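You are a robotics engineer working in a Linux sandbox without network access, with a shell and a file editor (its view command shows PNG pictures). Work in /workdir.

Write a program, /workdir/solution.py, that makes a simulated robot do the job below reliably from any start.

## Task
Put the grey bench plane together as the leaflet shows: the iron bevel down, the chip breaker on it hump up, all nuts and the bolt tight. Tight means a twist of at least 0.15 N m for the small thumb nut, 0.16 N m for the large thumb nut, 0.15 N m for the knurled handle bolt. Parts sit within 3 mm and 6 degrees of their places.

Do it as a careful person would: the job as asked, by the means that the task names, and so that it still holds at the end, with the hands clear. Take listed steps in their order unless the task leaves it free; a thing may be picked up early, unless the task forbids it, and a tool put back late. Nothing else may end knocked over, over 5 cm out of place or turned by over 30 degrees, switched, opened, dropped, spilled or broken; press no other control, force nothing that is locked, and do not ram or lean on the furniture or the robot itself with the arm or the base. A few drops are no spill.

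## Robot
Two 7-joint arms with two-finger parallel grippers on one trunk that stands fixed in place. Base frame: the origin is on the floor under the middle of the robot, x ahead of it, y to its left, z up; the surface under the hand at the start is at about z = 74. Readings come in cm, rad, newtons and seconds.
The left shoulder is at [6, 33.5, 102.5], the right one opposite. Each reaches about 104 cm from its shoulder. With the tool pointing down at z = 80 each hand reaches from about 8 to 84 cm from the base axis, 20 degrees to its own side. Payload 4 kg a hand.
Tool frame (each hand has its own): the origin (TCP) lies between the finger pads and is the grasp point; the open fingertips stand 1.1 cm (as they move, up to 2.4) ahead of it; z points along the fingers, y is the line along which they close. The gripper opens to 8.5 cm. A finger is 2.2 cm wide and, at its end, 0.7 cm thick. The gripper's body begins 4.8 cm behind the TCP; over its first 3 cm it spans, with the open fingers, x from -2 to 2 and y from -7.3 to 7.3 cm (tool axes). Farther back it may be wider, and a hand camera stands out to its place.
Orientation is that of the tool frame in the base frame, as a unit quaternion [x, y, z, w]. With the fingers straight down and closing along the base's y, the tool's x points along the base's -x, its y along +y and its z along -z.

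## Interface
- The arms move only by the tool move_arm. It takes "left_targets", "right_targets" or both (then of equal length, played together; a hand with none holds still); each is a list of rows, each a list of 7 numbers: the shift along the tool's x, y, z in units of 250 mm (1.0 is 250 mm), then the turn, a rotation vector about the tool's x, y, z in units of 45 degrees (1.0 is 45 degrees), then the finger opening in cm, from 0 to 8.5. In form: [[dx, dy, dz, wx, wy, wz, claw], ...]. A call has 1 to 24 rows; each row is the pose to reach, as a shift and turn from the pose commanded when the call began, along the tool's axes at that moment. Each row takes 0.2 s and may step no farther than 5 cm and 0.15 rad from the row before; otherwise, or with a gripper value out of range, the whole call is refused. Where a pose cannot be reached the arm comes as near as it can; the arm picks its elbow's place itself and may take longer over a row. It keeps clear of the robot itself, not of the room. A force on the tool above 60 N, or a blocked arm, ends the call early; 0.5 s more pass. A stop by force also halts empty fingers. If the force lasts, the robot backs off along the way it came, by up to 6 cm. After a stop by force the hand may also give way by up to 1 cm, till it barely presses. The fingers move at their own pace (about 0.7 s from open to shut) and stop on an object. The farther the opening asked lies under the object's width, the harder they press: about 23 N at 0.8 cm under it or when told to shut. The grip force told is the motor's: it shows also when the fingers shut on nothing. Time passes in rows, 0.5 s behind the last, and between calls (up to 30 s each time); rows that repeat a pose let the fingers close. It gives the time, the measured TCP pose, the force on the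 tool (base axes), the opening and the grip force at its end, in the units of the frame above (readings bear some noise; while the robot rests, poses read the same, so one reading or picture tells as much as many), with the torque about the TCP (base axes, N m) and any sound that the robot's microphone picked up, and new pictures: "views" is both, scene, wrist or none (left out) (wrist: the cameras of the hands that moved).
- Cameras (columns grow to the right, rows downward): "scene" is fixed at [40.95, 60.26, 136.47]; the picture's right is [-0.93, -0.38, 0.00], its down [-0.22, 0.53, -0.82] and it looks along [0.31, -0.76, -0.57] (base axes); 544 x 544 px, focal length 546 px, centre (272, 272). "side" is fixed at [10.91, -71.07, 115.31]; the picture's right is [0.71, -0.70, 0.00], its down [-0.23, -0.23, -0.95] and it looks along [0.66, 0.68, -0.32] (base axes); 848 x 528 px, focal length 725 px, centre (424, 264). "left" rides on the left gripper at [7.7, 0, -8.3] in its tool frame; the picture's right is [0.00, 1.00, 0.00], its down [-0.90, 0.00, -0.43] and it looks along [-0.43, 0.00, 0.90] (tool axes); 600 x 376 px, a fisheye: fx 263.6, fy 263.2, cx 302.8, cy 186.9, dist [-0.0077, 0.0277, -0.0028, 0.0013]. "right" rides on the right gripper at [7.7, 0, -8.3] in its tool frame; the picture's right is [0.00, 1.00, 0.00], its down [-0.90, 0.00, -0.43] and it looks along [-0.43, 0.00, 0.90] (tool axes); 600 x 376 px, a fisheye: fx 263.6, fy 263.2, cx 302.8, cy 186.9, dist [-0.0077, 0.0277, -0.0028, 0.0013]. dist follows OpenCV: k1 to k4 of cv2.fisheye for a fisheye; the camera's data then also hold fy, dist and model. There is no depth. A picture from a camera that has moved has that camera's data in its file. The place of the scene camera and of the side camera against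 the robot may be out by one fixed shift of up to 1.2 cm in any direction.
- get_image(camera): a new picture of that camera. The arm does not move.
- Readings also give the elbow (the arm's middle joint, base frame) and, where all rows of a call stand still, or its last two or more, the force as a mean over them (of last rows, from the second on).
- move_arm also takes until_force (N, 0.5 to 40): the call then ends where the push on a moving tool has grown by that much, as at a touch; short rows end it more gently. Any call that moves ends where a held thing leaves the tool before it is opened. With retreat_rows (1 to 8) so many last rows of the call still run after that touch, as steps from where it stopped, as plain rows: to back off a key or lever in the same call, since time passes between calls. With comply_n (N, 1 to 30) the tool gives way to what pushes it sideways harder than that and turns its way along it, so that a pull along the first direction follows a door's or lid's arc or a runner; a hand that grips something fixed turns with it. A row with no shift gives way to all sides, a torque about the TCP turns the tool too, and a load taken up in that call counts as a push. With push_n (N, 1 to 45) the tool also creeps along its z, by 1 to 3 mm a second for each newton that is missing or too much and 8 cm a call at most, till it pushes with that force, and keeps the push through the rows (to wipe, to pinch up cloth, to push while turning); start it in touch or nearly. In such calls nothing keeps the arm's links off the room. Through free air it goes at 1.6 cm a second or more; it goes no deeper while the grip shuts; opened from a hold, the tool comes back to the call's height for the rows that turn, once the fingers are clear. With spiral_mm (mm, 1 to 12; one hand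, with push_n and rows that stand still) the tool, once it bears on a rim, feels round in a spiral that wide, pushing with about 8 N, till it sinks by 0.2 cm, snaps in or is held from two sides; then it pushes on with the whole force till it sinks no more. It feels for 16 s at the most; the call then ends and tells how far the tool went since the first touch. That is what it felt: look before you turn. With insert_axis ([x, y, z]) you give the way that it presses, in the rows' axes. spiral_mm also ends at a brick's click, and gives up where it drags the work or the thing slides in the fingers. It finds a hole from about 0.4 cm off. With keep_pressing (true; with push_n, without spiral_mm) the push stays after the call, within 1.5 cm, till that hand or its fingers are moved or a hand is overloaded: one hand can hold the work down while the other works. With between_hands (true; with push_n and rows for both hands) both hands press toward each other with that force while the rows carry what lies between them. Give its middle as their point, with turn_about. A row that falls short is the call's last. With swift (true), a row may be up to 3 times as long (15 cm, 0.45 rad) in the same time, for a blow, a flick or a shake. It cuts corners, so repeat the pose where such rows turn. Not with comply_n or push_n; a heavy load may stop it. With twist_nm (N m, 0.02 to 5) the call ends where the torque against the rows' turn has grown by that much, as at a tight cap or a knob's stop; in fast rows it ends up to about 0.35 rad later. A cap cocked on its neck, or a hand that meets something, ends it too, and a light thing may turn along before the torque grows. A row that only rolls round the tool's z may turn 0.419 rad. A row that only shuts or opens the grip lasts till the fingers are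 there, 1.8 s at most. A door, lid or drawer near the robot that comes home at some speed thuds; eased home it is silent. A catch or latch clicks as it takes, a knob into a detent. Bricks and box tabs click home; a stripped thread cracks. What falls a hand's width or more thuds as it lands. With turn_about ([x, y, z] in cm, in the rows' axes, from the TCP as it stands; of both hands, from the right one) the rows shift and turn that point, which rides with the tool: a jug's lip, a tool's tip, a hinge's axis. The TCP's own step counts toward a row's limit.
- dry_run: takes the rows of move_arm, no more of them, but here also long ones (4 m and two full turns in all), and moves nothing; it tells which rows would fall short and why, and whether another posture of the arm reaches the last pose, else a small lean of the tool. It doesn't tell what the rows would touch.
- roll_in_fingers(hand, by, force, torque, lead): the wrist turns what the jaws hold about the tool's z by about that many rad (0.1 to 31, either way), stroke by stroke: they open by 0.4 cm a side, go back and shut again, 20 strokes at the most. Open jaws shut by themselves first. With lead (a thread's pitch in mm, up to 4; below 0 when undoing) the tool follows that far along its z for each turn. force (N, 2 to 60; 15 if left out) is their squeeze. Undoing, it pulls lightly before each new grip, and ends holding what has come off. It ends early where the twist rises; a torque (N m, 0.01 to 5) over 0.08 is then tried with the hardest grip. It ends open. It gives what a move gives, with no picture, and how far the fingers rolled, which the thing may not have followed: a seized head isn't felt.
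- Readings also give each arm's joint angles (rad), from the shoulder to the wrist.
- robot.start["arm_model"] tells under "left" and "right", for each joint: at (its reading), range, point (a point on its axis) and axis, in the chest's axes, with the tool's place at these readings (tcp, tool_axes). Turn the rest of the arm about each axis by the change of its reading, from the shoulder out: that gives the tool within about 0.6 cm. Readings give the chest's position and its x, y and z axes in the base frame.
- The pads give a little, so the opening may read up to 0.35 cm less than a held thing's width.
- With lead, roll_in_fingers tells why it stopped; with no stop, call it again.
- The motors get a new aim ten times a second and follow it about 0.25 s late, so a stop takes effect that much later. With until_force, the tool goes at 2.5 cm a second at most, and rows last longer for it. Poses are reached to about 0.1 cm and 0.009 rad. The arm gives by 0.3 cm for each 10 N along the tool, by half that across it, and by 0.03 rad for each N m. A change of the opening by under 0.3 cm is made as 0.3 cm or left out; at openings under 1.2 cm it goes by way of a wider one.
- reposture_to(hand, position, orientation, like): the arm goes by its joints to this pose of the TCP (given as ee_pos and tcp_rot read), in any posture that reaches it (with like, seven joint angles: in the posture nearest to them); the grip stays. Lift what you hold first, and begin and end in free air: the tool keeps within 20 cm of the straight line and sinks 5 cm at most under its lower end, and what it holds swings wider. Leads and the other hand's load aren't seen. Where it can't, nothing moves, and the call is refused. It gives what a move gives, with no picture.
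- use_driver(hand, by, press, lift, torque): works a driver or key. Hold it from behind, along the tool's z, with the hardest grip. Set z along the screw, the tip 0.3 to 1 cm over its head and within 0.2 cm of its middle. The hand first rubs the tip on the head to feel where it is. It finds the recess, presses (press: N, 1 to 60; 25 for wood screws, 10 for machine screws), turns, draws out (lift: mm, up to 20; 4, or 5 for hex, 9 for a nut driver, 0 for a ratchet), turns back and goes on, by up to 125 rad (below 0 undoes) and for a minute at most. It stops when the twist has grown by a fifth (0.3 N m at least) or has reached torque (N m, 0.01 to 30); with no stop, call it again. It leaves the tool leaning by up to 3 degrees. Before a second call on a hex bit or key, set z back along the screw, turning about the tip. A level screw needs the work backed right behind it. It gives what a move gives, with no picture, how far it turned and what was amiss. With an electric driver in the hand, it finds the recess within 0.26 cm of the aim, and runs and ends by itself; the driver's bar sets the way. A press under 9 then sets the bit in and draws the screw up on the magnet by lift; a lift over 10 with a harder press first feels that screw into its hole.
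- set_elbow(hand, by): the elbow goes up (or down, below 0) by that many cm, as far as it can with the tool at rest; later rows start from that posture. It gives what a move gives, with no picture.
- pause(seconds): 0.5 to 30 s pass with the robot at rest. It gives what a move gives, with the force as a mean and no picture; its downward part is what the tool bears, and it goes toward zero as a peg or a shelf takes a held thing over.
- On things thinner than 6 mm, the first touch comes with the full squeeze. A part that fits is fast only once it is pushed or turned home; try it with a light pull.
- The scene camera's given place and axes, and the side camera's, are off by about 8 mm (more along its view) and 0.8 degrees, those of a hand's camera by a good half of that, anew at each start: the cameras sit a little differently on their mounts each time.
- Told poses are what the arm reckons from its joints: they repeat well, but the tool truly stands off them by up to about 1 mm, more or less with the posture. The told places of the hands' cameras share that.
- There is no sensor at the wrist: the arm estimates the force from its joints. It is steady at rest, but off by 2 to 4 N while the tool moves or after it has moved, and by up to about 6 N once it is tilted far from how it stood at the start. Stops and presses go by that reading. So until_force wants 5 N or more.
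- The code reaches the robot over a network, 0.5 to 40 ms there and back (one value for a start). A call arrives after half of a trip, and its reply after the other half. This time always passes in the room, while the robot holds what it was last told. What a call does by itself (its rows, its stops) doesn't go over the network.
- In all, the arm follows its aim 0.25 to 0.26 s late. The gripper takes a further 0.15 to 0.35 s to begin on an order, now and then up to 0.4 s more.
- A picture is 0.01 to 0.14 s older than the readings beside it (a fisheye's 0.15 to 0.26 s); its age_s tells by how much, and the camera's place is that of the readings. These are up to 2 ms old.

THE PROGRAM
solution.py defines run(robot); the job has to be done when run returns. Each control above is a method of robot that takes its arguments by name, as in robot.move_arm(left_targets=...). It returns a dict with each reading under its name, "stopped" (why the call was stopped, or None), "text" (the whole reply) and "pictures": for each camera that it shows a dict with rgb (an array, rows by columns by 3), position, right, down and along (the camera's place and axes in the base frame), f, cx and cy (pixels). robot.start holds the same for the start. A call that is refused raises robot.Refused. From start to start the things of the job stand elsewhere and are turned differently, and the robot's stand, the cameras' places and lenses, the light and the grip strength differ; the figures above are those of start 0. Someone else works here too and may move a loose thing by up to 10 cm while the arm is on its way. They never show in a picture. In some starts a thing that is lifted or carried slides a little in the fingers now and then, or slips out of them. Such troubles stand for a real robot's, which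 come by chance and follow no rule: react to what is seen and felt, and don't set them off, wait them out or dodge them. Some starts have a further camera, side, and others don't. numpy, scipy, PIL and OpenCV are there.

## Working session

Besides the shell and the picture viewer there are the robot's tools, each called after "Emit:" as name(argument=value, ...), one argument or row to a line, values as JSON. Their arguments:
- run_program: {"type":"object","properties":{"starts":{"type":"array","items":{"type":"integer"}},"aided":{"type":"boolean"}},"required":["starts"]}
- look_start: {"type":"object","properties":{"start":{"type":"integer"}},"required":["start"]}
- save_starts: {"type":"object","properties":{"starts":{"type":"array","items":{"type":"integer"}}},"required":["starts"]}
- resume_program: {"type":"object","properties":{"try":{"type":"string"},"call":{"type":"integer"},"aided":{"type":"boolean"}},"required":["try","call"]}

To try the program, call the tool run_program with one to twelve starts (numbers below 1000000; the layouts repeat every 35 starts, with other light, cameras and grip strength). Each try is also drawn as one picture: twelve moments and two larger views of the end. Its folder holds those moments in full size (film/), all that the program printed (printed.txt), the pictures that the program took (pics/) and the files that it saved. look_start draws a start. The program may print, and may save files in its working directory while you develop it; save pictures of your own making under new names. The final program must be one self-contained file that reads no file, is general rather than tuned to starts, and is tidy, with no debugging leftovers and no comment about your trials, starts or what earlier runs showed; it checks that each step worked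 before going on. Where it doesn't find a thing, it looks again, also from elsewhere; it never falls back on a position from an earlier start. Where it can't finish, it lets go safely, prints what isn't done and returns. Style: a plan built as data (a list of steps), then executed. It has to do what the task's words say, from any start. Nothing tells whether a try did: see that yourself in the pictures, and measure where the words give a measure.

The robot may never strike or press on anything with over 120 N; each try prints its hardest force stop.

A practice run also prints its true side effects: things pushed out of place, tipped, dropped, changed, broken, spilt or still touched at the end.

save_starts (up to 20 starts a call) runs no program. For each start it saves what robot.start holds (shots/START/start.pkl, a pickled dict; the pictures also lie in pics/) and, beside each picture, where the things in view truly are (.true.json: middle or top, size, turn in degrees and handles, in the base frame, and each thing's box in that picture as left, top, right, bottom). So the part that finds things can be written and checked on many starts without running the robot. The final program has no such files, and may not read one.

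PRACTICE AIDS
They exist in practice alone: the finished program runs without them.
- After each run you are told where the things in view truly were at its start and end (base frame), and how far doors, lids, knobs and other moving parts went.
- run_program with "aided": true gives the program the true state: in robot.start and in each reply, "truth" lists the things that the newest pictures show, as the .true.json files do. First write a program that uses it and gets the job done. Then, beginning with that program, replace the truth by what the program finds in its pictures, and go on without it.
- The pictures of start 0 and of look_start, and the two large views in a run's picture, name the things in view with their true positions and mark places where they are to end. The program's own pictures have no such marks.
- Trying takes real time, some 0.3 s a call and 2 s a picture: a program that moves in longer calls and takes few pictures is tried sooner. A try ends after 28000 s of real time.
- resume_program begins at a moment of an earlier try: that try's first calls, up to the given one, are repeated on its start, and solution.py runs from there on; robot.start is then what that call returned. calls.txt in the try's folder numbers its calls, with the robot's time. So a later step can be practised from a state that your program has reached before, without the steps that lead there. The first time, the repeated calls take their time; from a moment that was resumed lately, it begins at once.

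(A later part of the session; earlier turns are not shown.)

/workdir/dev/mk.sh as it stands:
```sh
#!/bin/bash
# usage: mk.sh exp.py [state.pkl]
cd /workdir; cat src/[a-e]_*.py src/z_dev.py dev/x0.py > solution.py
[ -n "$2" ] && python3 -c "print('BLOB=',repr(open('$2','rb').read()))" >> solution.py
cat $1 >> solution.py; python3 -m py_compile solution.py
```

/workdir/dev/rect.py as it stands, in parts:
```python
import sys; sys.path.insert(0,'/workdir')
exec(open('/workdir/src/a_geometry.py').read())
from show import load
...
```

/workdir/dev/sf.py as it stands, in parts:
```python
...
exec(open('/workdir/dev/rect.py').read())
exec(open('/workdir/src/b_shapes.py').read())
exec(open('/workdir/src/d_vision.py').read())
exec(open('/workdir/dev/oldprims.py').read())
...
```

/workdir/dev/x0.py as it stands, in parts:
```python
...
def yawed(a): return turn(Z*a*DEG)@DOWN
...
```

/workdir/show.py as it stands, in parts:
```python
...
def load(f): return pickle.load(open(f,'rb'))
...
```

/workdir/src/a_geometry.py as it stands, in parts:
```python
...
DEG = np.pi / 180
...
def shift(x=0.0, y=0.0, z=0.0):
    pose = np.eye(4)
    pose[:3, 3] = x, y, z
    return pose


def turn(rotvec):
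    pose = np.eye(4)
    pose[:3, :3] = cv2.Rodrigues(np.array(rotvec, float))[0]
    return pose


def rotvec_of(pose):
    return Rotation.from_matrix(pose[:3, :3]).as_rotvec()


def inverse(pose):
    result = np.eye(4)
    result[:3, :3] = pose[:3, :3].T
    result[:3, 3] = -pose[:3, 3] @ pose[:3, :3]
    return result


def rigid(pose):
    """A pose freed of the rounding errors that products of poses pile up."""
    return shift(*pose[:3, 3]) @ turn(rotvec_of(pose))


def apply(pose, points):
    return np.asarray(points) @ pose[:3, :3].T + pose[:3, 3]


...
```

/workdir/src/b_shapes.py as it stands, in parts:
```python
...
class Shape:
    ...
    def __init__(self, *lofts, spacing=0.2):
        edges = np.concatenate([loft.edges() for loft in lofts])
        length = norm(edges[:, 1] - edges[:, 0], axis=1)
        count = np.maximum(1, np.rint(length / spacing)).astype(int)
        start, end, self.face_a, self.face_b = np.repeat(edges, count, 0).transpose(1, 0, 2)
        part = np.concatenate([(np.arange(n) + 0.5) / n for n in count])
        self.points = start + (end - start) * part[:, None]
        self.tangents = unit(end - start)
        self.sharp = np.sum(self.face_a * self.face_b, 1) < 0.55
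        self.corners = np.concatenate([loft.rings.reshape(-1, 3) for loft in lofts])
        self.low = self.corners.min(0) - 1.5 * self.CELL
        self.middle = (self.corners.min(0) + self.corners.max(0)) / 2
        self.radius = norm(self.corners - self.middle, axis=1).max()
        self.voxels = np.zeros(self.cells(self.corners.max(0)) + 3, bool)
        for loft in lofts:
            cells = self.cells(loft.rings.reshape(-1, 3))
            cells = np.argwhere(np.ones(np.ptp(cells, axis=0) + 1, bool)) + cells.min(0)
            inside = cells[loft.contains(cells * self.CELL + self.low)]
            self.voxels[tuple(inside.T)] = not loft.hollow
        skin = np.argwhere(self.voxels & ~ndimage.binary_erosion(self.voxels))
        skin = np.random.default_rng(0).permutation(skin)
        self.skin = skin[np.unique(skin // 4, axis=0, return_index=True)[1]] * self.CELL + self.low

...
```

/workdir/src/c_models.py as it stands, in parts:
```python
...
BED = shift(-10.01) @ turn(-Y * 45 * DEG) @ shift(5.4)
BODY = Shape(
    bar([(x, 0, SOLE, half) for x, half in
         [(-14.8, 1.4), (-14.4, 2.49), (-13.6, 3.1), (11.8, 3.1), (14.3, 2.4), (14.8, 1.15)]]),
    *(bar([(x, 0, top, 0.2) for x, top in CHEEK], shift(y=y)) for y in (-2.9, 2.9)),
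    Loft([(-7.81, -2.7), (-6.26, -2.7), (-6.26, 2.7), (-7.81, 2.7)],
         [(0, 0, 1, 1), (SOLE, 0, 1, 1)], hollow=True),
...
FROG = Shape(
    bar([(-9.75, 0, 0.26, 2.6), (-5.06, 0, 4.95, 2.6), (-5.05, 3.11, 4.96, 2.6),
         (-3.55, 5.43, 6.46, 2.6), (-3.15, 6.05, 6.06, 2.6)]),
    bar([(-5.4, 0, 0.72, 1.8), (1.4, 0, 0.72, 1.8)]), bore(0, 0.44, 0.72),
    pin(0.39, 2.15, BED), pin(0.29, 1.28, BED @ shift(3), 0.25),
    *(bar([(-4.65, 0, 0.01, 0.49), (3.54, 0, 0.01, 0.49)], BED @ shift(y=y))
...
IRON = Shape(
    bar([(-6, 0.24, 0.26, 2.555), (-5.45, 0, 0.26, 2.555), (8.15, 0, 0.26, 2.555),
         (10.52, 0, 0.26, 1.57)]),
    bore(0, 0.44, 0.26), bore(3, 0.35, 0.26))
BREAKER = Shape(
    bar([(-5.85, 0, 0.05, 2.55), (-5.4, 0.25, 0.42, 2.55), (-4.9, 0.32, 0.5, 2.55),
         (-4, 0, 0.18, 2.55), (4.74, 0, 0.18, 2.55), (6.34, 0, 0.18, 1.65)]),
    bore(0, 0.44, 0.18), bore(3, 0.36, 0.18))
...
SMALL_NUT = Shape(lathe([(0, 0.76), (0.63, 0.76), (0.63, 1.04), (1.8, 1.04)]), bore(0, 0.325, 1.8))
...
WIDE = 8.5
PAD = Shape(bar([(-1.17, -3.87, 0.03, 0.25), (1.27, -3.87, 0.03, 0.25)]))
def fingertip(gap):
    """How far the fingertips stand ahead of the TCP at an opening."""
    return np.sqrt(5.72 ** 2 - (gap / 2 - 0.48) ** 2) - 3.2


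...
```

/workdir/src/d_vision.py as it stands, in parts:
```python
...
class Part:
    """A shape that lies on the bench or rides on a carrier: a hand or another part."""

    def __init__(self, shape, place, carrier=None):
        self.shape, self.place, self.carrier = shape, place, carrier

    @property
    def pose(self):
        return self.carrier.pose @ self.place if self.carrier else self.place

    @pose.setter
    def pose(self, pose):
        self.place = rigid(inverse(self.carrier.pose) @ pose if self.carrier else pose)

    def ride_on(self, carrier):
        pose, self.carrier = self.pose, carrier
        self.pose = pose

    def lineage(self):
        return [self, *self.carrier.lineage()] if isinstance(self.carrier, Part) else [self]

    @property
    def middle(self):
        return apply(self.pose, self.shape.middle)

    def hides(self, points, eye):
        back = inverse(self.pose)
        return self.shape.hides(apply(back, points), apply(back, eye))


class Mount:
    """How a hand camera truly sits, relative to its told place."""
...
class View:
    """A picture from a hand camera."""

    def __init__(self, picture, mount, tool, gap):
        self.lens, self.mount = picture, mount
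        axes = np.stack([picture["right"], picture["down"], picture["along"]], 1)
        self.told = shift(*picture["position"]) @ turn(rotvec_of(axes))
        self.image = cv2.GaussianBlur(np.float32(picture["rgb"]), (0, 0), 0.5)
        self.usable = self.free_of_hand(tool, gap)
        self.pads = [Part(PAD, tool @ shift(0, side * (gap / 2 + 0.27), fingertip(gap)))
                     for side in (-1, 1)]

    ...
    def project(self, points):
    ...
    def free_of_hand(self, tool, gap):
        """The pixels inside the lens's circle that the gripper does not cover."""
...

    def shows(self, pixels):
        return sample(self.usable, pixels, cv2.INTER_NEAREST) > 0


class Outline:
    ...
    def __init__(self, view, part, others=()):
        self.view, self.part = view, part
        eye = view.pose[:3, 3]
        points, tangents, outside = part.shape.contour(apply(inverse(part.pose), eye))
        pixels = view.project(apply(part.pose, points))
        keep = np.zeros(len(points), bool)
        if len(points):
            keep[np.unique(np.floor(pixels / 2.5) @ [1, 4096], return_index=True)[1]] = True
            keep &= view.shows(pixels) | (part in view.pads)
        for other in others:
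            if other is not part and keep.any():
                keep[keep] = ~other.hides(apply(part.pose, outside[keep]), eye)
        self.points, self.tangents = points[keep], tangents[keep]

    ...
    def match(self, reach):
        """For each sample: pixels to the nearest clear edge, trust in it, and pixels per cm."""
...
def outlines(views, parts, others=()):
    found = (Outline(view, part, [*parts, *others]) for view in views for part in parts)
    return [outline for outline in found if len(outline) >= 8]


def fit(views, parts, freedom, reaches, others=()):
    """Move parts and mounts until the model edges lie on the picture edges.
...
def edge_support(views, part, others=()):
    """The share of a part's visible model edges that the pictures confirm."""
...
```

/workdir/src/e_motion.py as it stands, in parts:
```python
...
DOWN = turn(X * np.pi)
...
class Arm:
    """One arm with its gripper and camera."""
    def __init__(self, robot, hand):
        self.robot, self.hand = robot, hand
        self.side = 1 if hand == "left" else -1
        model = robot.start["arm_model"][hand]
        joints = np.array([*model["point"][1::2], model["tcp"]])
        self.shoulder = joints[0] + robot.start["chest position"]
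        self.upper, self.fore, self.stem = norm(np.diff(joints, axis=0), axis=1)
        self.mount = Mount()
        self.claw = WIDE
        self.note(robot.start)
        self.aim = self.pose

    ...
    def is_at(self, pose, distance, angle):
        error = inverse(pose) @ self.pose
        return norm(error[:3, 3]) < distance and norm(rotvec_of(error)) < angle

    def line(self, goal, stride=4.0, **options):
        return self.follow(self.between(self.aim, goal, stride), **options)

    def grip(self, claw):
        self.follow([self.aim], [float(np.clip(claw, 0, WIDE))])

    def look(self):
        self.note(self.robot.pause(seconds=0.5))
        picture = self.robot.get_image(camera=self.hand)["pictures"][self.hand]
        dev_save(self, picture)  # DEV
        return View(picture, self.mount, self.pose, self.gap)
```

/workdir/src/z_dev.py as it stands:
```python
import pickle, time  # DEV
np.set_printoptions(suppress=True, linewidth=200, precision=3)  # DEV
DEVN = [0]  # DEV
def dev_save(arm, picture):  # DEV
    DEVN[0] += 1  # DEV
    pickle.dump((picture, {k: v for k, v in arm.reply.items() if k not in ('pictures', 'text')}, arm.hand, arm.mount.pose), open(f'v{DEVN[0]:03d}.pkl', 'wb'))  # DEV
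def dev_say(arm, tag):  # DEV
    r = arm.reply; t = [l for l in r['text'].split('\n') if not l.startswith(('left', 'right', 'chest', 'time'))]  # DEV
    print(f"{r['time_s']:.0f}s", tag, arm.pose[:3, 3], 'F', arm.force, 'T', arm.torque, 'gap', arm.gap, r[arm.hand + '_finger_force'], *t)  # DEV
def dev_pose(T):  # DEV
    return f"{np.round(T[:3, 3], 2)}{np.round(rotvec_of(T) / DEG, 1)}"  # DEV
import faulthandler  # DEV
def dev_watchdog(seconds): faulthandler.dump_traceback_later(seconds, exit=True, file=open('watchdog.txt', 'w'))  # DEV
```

View /tmp/a.png

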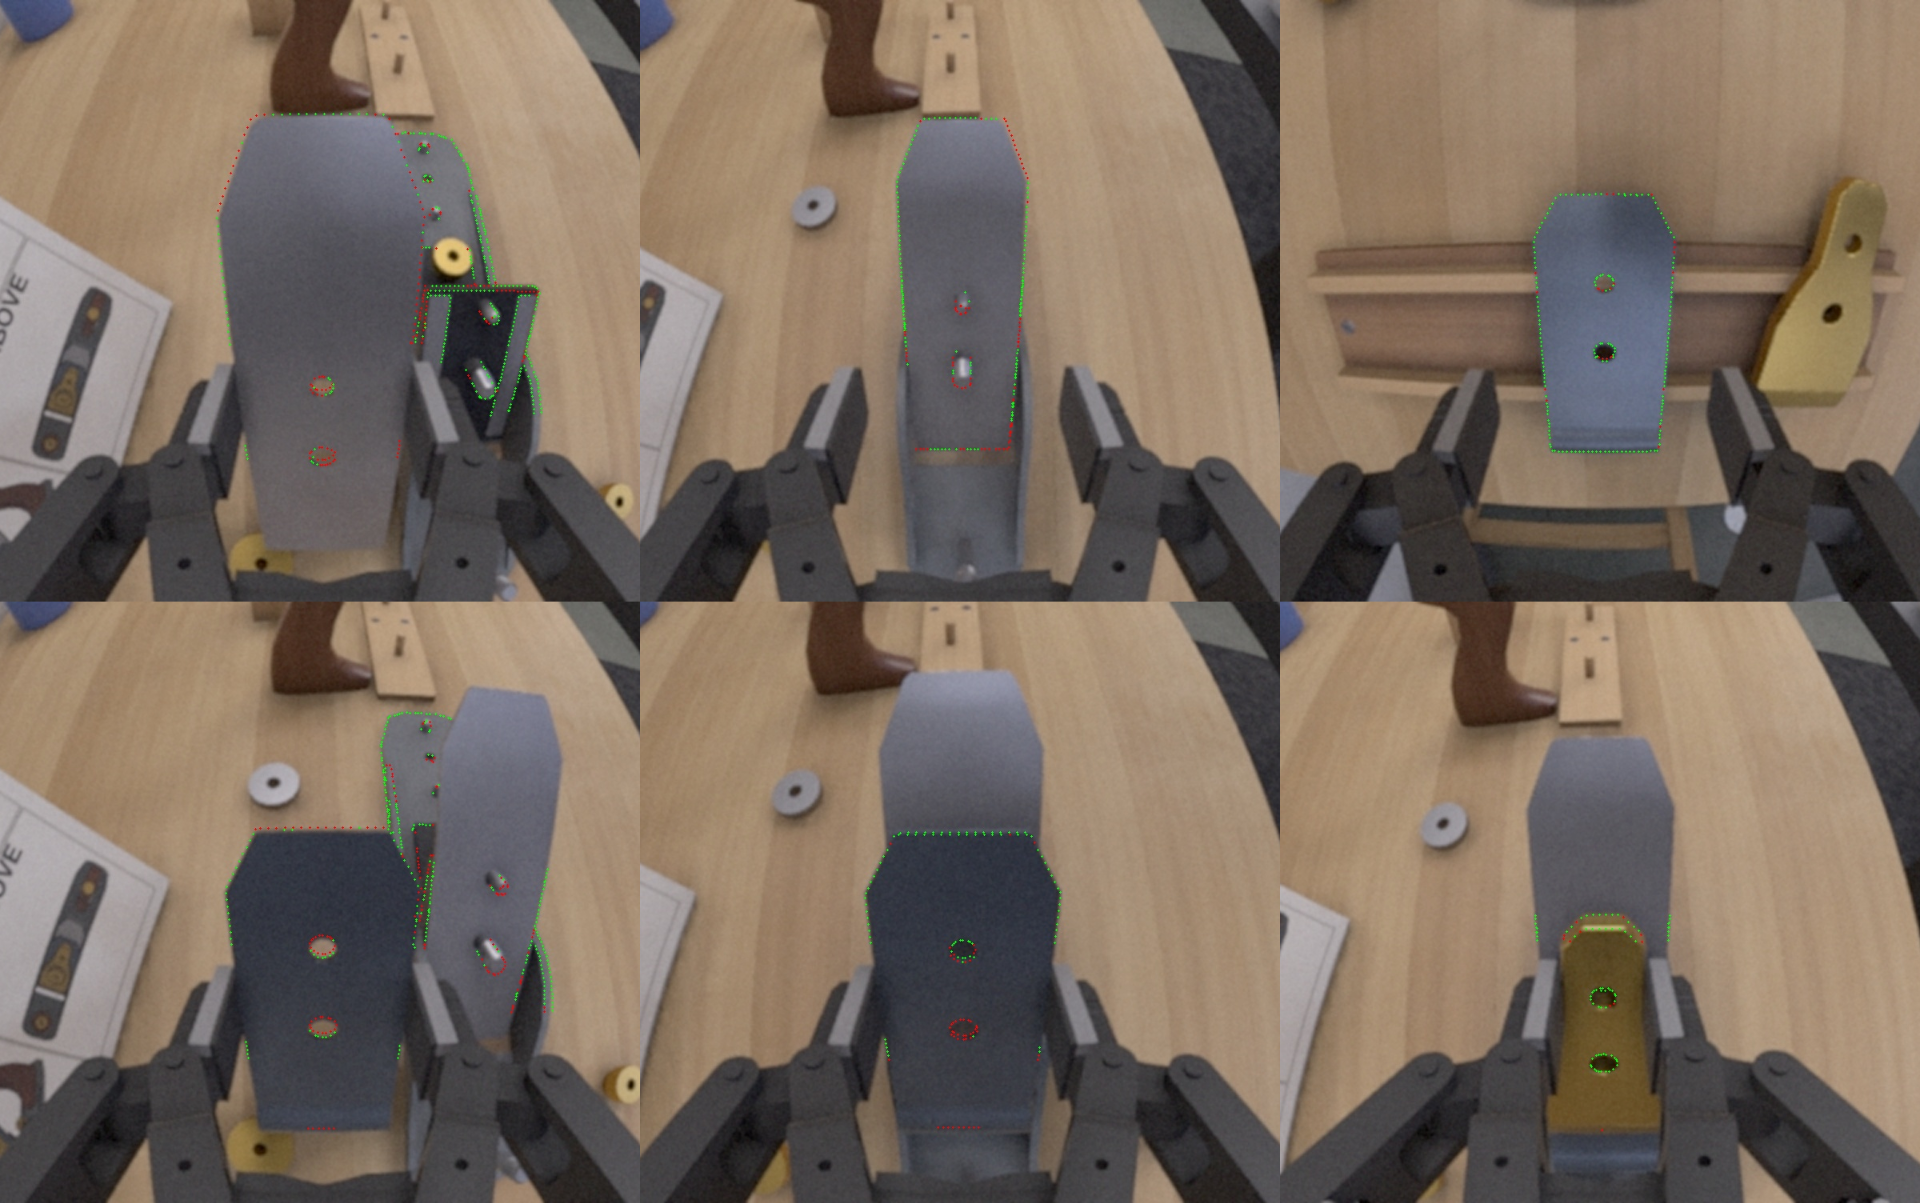

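```bash
cd /workdir
python3 - <<'EOF'
p='src/d_vision.py'; s=open(p).read()
a=s.index('    def __init__(self, picture, mount'); b=s.index('    @property\n    def pose(self):\n        return self.told')
s=s[:a]+'''    def __init__(self, picture, arm):
        self.lens, self.arm, self.mount, self.tool = picture, arm, arm.mount, arm.pose
        axes = np.stack([picture["right"], picture["down"], picture["along"]], 1)
        self.told = shift(*picture["position"]) @ turn(rotvec_of(axes))
        self.image = cv2.GaussianBlur(np.float32(picture["rgb"]), (0, 0), 0.5)
        self.past_hand = self.free_of_hand(arm.pose, arm.gap)
        self.usable = self.past_hand & ~self.silhouette(arm.load, 3) if arm.load else self.past_hand
        self.pads = [Part(PAD, arm.pose @ shift(0, side * (arm.gap / 2 + 0.27), fingertip(arm.gap)))
                     for side in (-1, 1)]

    def carried_along(self):
        """The view of what the hand holds, as if taken from where the hand is now."""
        view = copy.copy(self)
        view.told, view.usable = self.arm.pose @ inverse(self.tool) @ self.told, self.past_hand
        return view

'''+s[b:]
s=s.replace('''    def shows(self, pixels):''','''    def silhouette(self, part, margin=0):
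        mask = np.zeros(self.image.shape[:2], np.uint8)
        for slab in part.shape.slabs:
            pixels = np.rint(self.project(apply(part.pose, slab))).astype(np.int32)
            cv2.fillConvexPoly(mask, cv2.convexHull(pixels), 1)
        return cv2.dilate(mask, np.ones((2 * margin + 1,) * 2, np.uint8))

    def shows(self, pixels):''')
s=s.replace('''        self.view, self.part = view, part
        eye =''','''        if part.carrier is view.arm:
            view, others = view.carried_along(), ()
        self.view, self.part = view, part
        eye =''')
s=s.replace("if other is not part and keep.any():","if other is not part and other.carrier is not view.arm and keep.any():")
open(p,'w').write(s)
p='src/b_shapes.py'; s=open(p).read()
s=s.replace('''        self.low = self.corners''','''        self.slabs = [np.concatenate(pair) for loft in lofts if not loft.hollow
                      for pair in zip(loft.rings, loft.rings[1:])]
        self.low = self.corners''')
open(p,'w').write(s)
p='src/a_geometry.py'; s=open(p).read(); open(p,'w').write('import copy\n\n'+s)
p='src/e_motion.py'; s=open(p).read()
s=s.replace("View(picture, self.mount, self.pose, self.gap)","View(picture, self)").replace("        self.claw = WIDE\n","        self.claw, self.load = WIDE, None\n")
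open(p,'w').write(s)
EOF
cat > dev/off.py <<'EOF'
# offline helpers
import glob
for f in sorted(glob.glob('/workdir/src/[a-e]_*.py'))+['/workdir/src/z_dev.py','/workdir/dev/x0.py']: exec(compile(open(f).read(),f,'exec'))
class FA:
    def __init__(s): s.mount=Mount(); s.load=None; s.first=True
def V(run,n,A,load=None):
    p,r,h,m=pickle.load(open(glob.glob(f'/workdir/runs/{run:03d}_*/v{n:03d}.pkl')[0],'rb'))[:4]
    A.pose=shift(*r[h+'_ee_pos'])@turn(Rotation.from_quat(r[h+'_tcp_rot']).as_rotvec()); A.gap=r[h+'_finger_gap']; A.load=load; A.hand=h
    if A.first: A.mount.pose=m; A.first=False
    return View(p,A)
def ov(v,parts,others=(),k=3,pad=10):
    os_=outlines([v],parts,others); px=np.vstack([o.view.project(apply(o.part.pose,o.points)) for o in os_])
    lo=np.maximum(px.min(0)-pad,0).astype(int); hi=(px.max(0)+pad).astype(int)
    im=cv2.resize((255*(v.lens['rgb'][lo[1]:hi[1],lo[0]:hi[0],::-1]/255)**.7).astype(np.uint8),None,fx=k,fy=k,interpolation=cv2.INTER_CUBIC)
    for o in os_:
        m,t,_=o.match(1.5)
        for q,mm,tt in zip(o.view.project(apply(o.part.pose,o.points)),m,t): cv2.circle(im,tuple(np.rint((q-lo+.5)*k-.5).astype(int)),1,(0,255,0) if tt>.3 and abs(mm)<1.2 else (0,0,255),-1)
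    return im
def tile(ims,W=1650):
    rows=[[]]
    for im in ims:
        if rows[-1] and sum(i.shape[1] for i in rows[-1])+im.shape[1]>W: rows.append([])
        rows[-1].append(im)
    R=[np.hstack([np.pad(i,((0,max(j.shape[0] for j in r)-i.shape[0]),(0,0),(0,0))) for i in r]) for r in rows]
    w=max(r.shape[1] for r in R)
    cv2.imwrite('/tmp/a.png',np.vstack([np.pad(r,((0,0),(0,w-r.shape[1]),(0,0))) for r in R]))
EOF
cat > /tmp/t.py <<'EOF'
exec(open('/workdir/dev/off.py').read())
_,_,d=pickle.load(open('/workdir/runs/011_start11/s2.pkl','rb'))
A=FA(); B=Part(BODY,rigid(d['body'][0])); F=Part(FROG,rigid(d['frog'][0]),B); N=Part(SMALL_NUT,shift(3.6,0,1.3),B)
I=Part(IRON,inverse(shift(2.5,0,-.5)@DOWN@shift(z=-fingertip(5.1))),A)
HELD=np.array([.2,.1,.1,.02,.03,.02]); BS=np.array([.2,.2,.1,.003,.003,.02])
def go(ns,p,on,seat,hv,free=()):
  for use in (ns,ns[:1],ns[1:]):
    vs=[V(16,n,A,p) for n in use]
    fit(vs,[p,*on],{p:(p.pose,HELD),B:(shift(*(F.pose@BED)[:3,3]),BS),**{q:(q.pose,np.array([.1,.1,.02,.001,.001,.02])) for q in free}},[6,3,2,1.5,1.5])
    if use is ns: ims.extend(ov(v,[p,*on],k=2) for v in vs)
    V(16,hv,A,p); print(use,'bed',dev_pose(F.pose@BED),'held',dev_pose(inverse(p.place)@DOWN),'err',dev_pose(inverse(F.pose@seat)@p.pose),*[dev_pose(q.place if q is F else inverse(BED)@q.place) for q in free])
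ims=[]
go([3,4],I,[B,F,N],BED,6,[F])
I.carrier=F; I.place=BED
K=Part(BREAKER,inverse(shift(1.1,0,-.55)@DOWN@shift(z=-fingertip(5.1))),A)
go([10,11],K,[B,F,N,I],BED,14,[I])
tile(ims)
# pads
for n in (1,2,3,6,10,14,16,19,23,25):
    v=V(16,n,A); o=[]
    for q in v.pads:
        p0=q.pose; fit([v],[q],{q:(q.pose,np.array([.1,.1,.1,1e-4,1e-4,1e-4]))},[3,2,1.5]); o+=[(inverse(p0)@q.pose)[:3,3].round(2),round(float(edge_support([v],q)),2)]
    print(n,A.gap,*o)
EOF
timeout 300 python3 /tmp/t.py
```

```text
[3, 4] bed [55.57 14.56 78.3 ][-35.6 -35.1 -86.1] held [ 2.61 -0.    1.51][-0.  -0.3 -0.1] err [ 0.02 -0.02  3.25][-0.2  0.4  0.6] [3.68 0.06 0.5 ][ 0.2 -0.1 -0.4]
[3] bed [55.6  14.57 78.25][-35.6 -35.1 -86. ] held [ 2.62 -0.    1.49][-0.1 -0.3 -0.1] err [ 0.06 -0.04  3.29][-0.1  0.3  0.5] [3.68 0.07 0.5 ][ 0.2 -0.1 -0.3]
[4] bed [55.53 14.52 78.26][-35.6 -35.2 -86. ] held [2.58 0.   1.49][-0.1 -0.6 -0. ] err [0.04 0.02 3.33][-0.1  0.7  0.4] [3.67 0.04 0.5 ][ 0.2 -0.1 -0.3]
[10, 11] bed [55.52 14.59 78.31][-35.5 -35.2 -85.9] held [1.19 0.01 1.42][ 0.1 -0.3 -0. ] err [-0.04  0.1   3.4 ][ 0.   1.4 -0.2] [-0.05  0.02 -0.  ][0.  0.  0.6]
[10] bed [55.53 14.65 78.32][-35.6 -35.1 -86. ] held [ 1.19 -0.    1.39][ 0.  -0.1  0.1] err [-0.    0.1   3.37][ 0.2  1.2 -0.3] [-0.04 -0.   -0.01][0.  0.  0.4]
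[11] bed [55.52 14.61 78.32][-35.6 -35.2 -85.9] held [1.15 0.03 1.38][ 0.  -0.3 -0.1] err [0.   0.09 3.42][ 0.1  1.5 -0.2] [-0.03  0.02 -0.01][0.  0.  0.7]
1 6.59 [ 0.01 -0.02  0.01] 0.49 [0.03 0.01 0.05] 0.56
2 6.59 [0.03 0.   0.03] 0.61 [0.05 0.02 0.05] 0.66
3 5.08 [0.04 0.   0.02] 0.53 [ 0.05 -0.01  0.02] 0.57
6 5.08 [0.05 0.02 0.02] 0.52 [0.07 0.01 0.04] 0.56
10 5.08 [0.05 0.01 0.02] 0.53 [ 0.05 -0.02  0.04] 0.5
14 5.08 [0.04 0.04 0.02] 0.48 [0.07 0.02 0.04] 0.5
16 3.93 [ 0.09 -0.    0.05] 0.55 [0.1  0.06 0.04] 0.59
19 2.52 [ 0.06 -0.01  0.02] 0.42 [0.08 0.04 0.03] 0.51
23 5.67 [ 0.07 -0.05  0.02] 0.64 [ 0.07 -0.02  0.03] 0.53
25 3.09 [-0.02 -0.02 -0.03] 0.4 [0.06 0.05 0.01] 0.37
```

View /tmp/a.png

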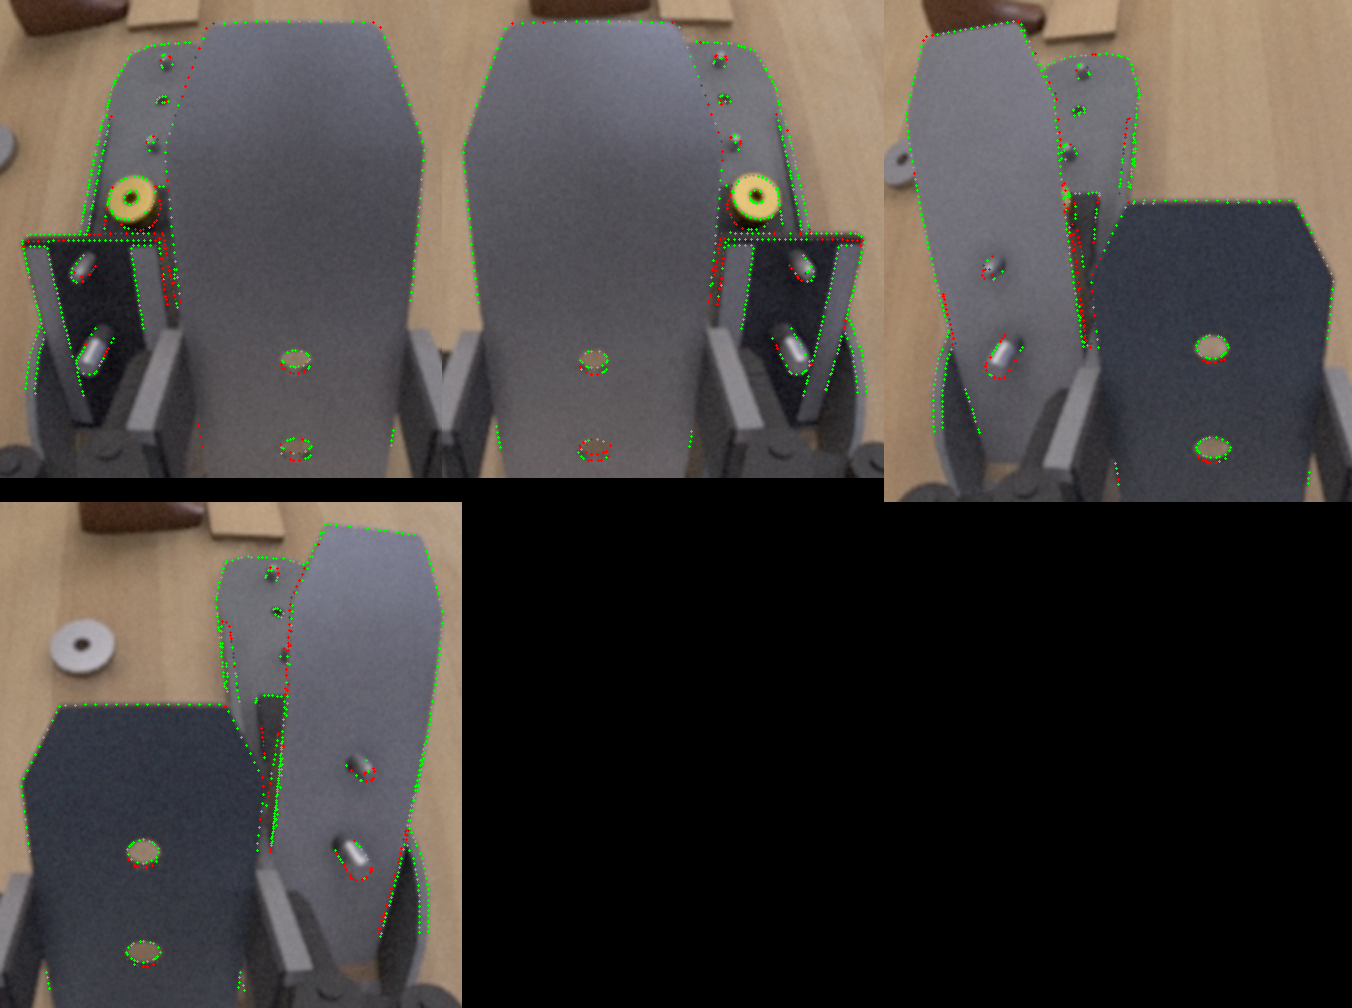

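```bash
cd /workdir; cat > /tmp/e2.py <<'EOF'
STATIONS=[(40,35,70,0),(62,32,10,20),(62,8,-20,20),(56,8,-100,0),(40,12,-30,0),(50,-5,50,0)]
def run(robot):
    dev_watchdog(900); t0=time.time()
    L=Arm(robot,'left'); R=Arm(robot,'right')
    L.line(shift(32,52,106)@yawed(40))
    for A in (R,L):
        for x,y,yaw,tilt in STATIONS:
            g=shift(x,y*A.side,104)@yawed(yaw*A.side)@turn(Y*tilt*DEG); A.line(g); A.look()
            if not A.is_at(g,.3,.02): print('short',x,y)
        j=A.joints; A.grip(0); f=A.reply[A.hand+'_finger_force']; A.grip(3); A.look(); A.claw=8.5
        print(j,f)
        if A is R: R.line(shift(32,-52,106)@yawed(-40))
    print(round(t0%10000),round(time.time()-t0))
EOF
dev/mk.sh /tmp/e2.py
```

```text
(no output)
```

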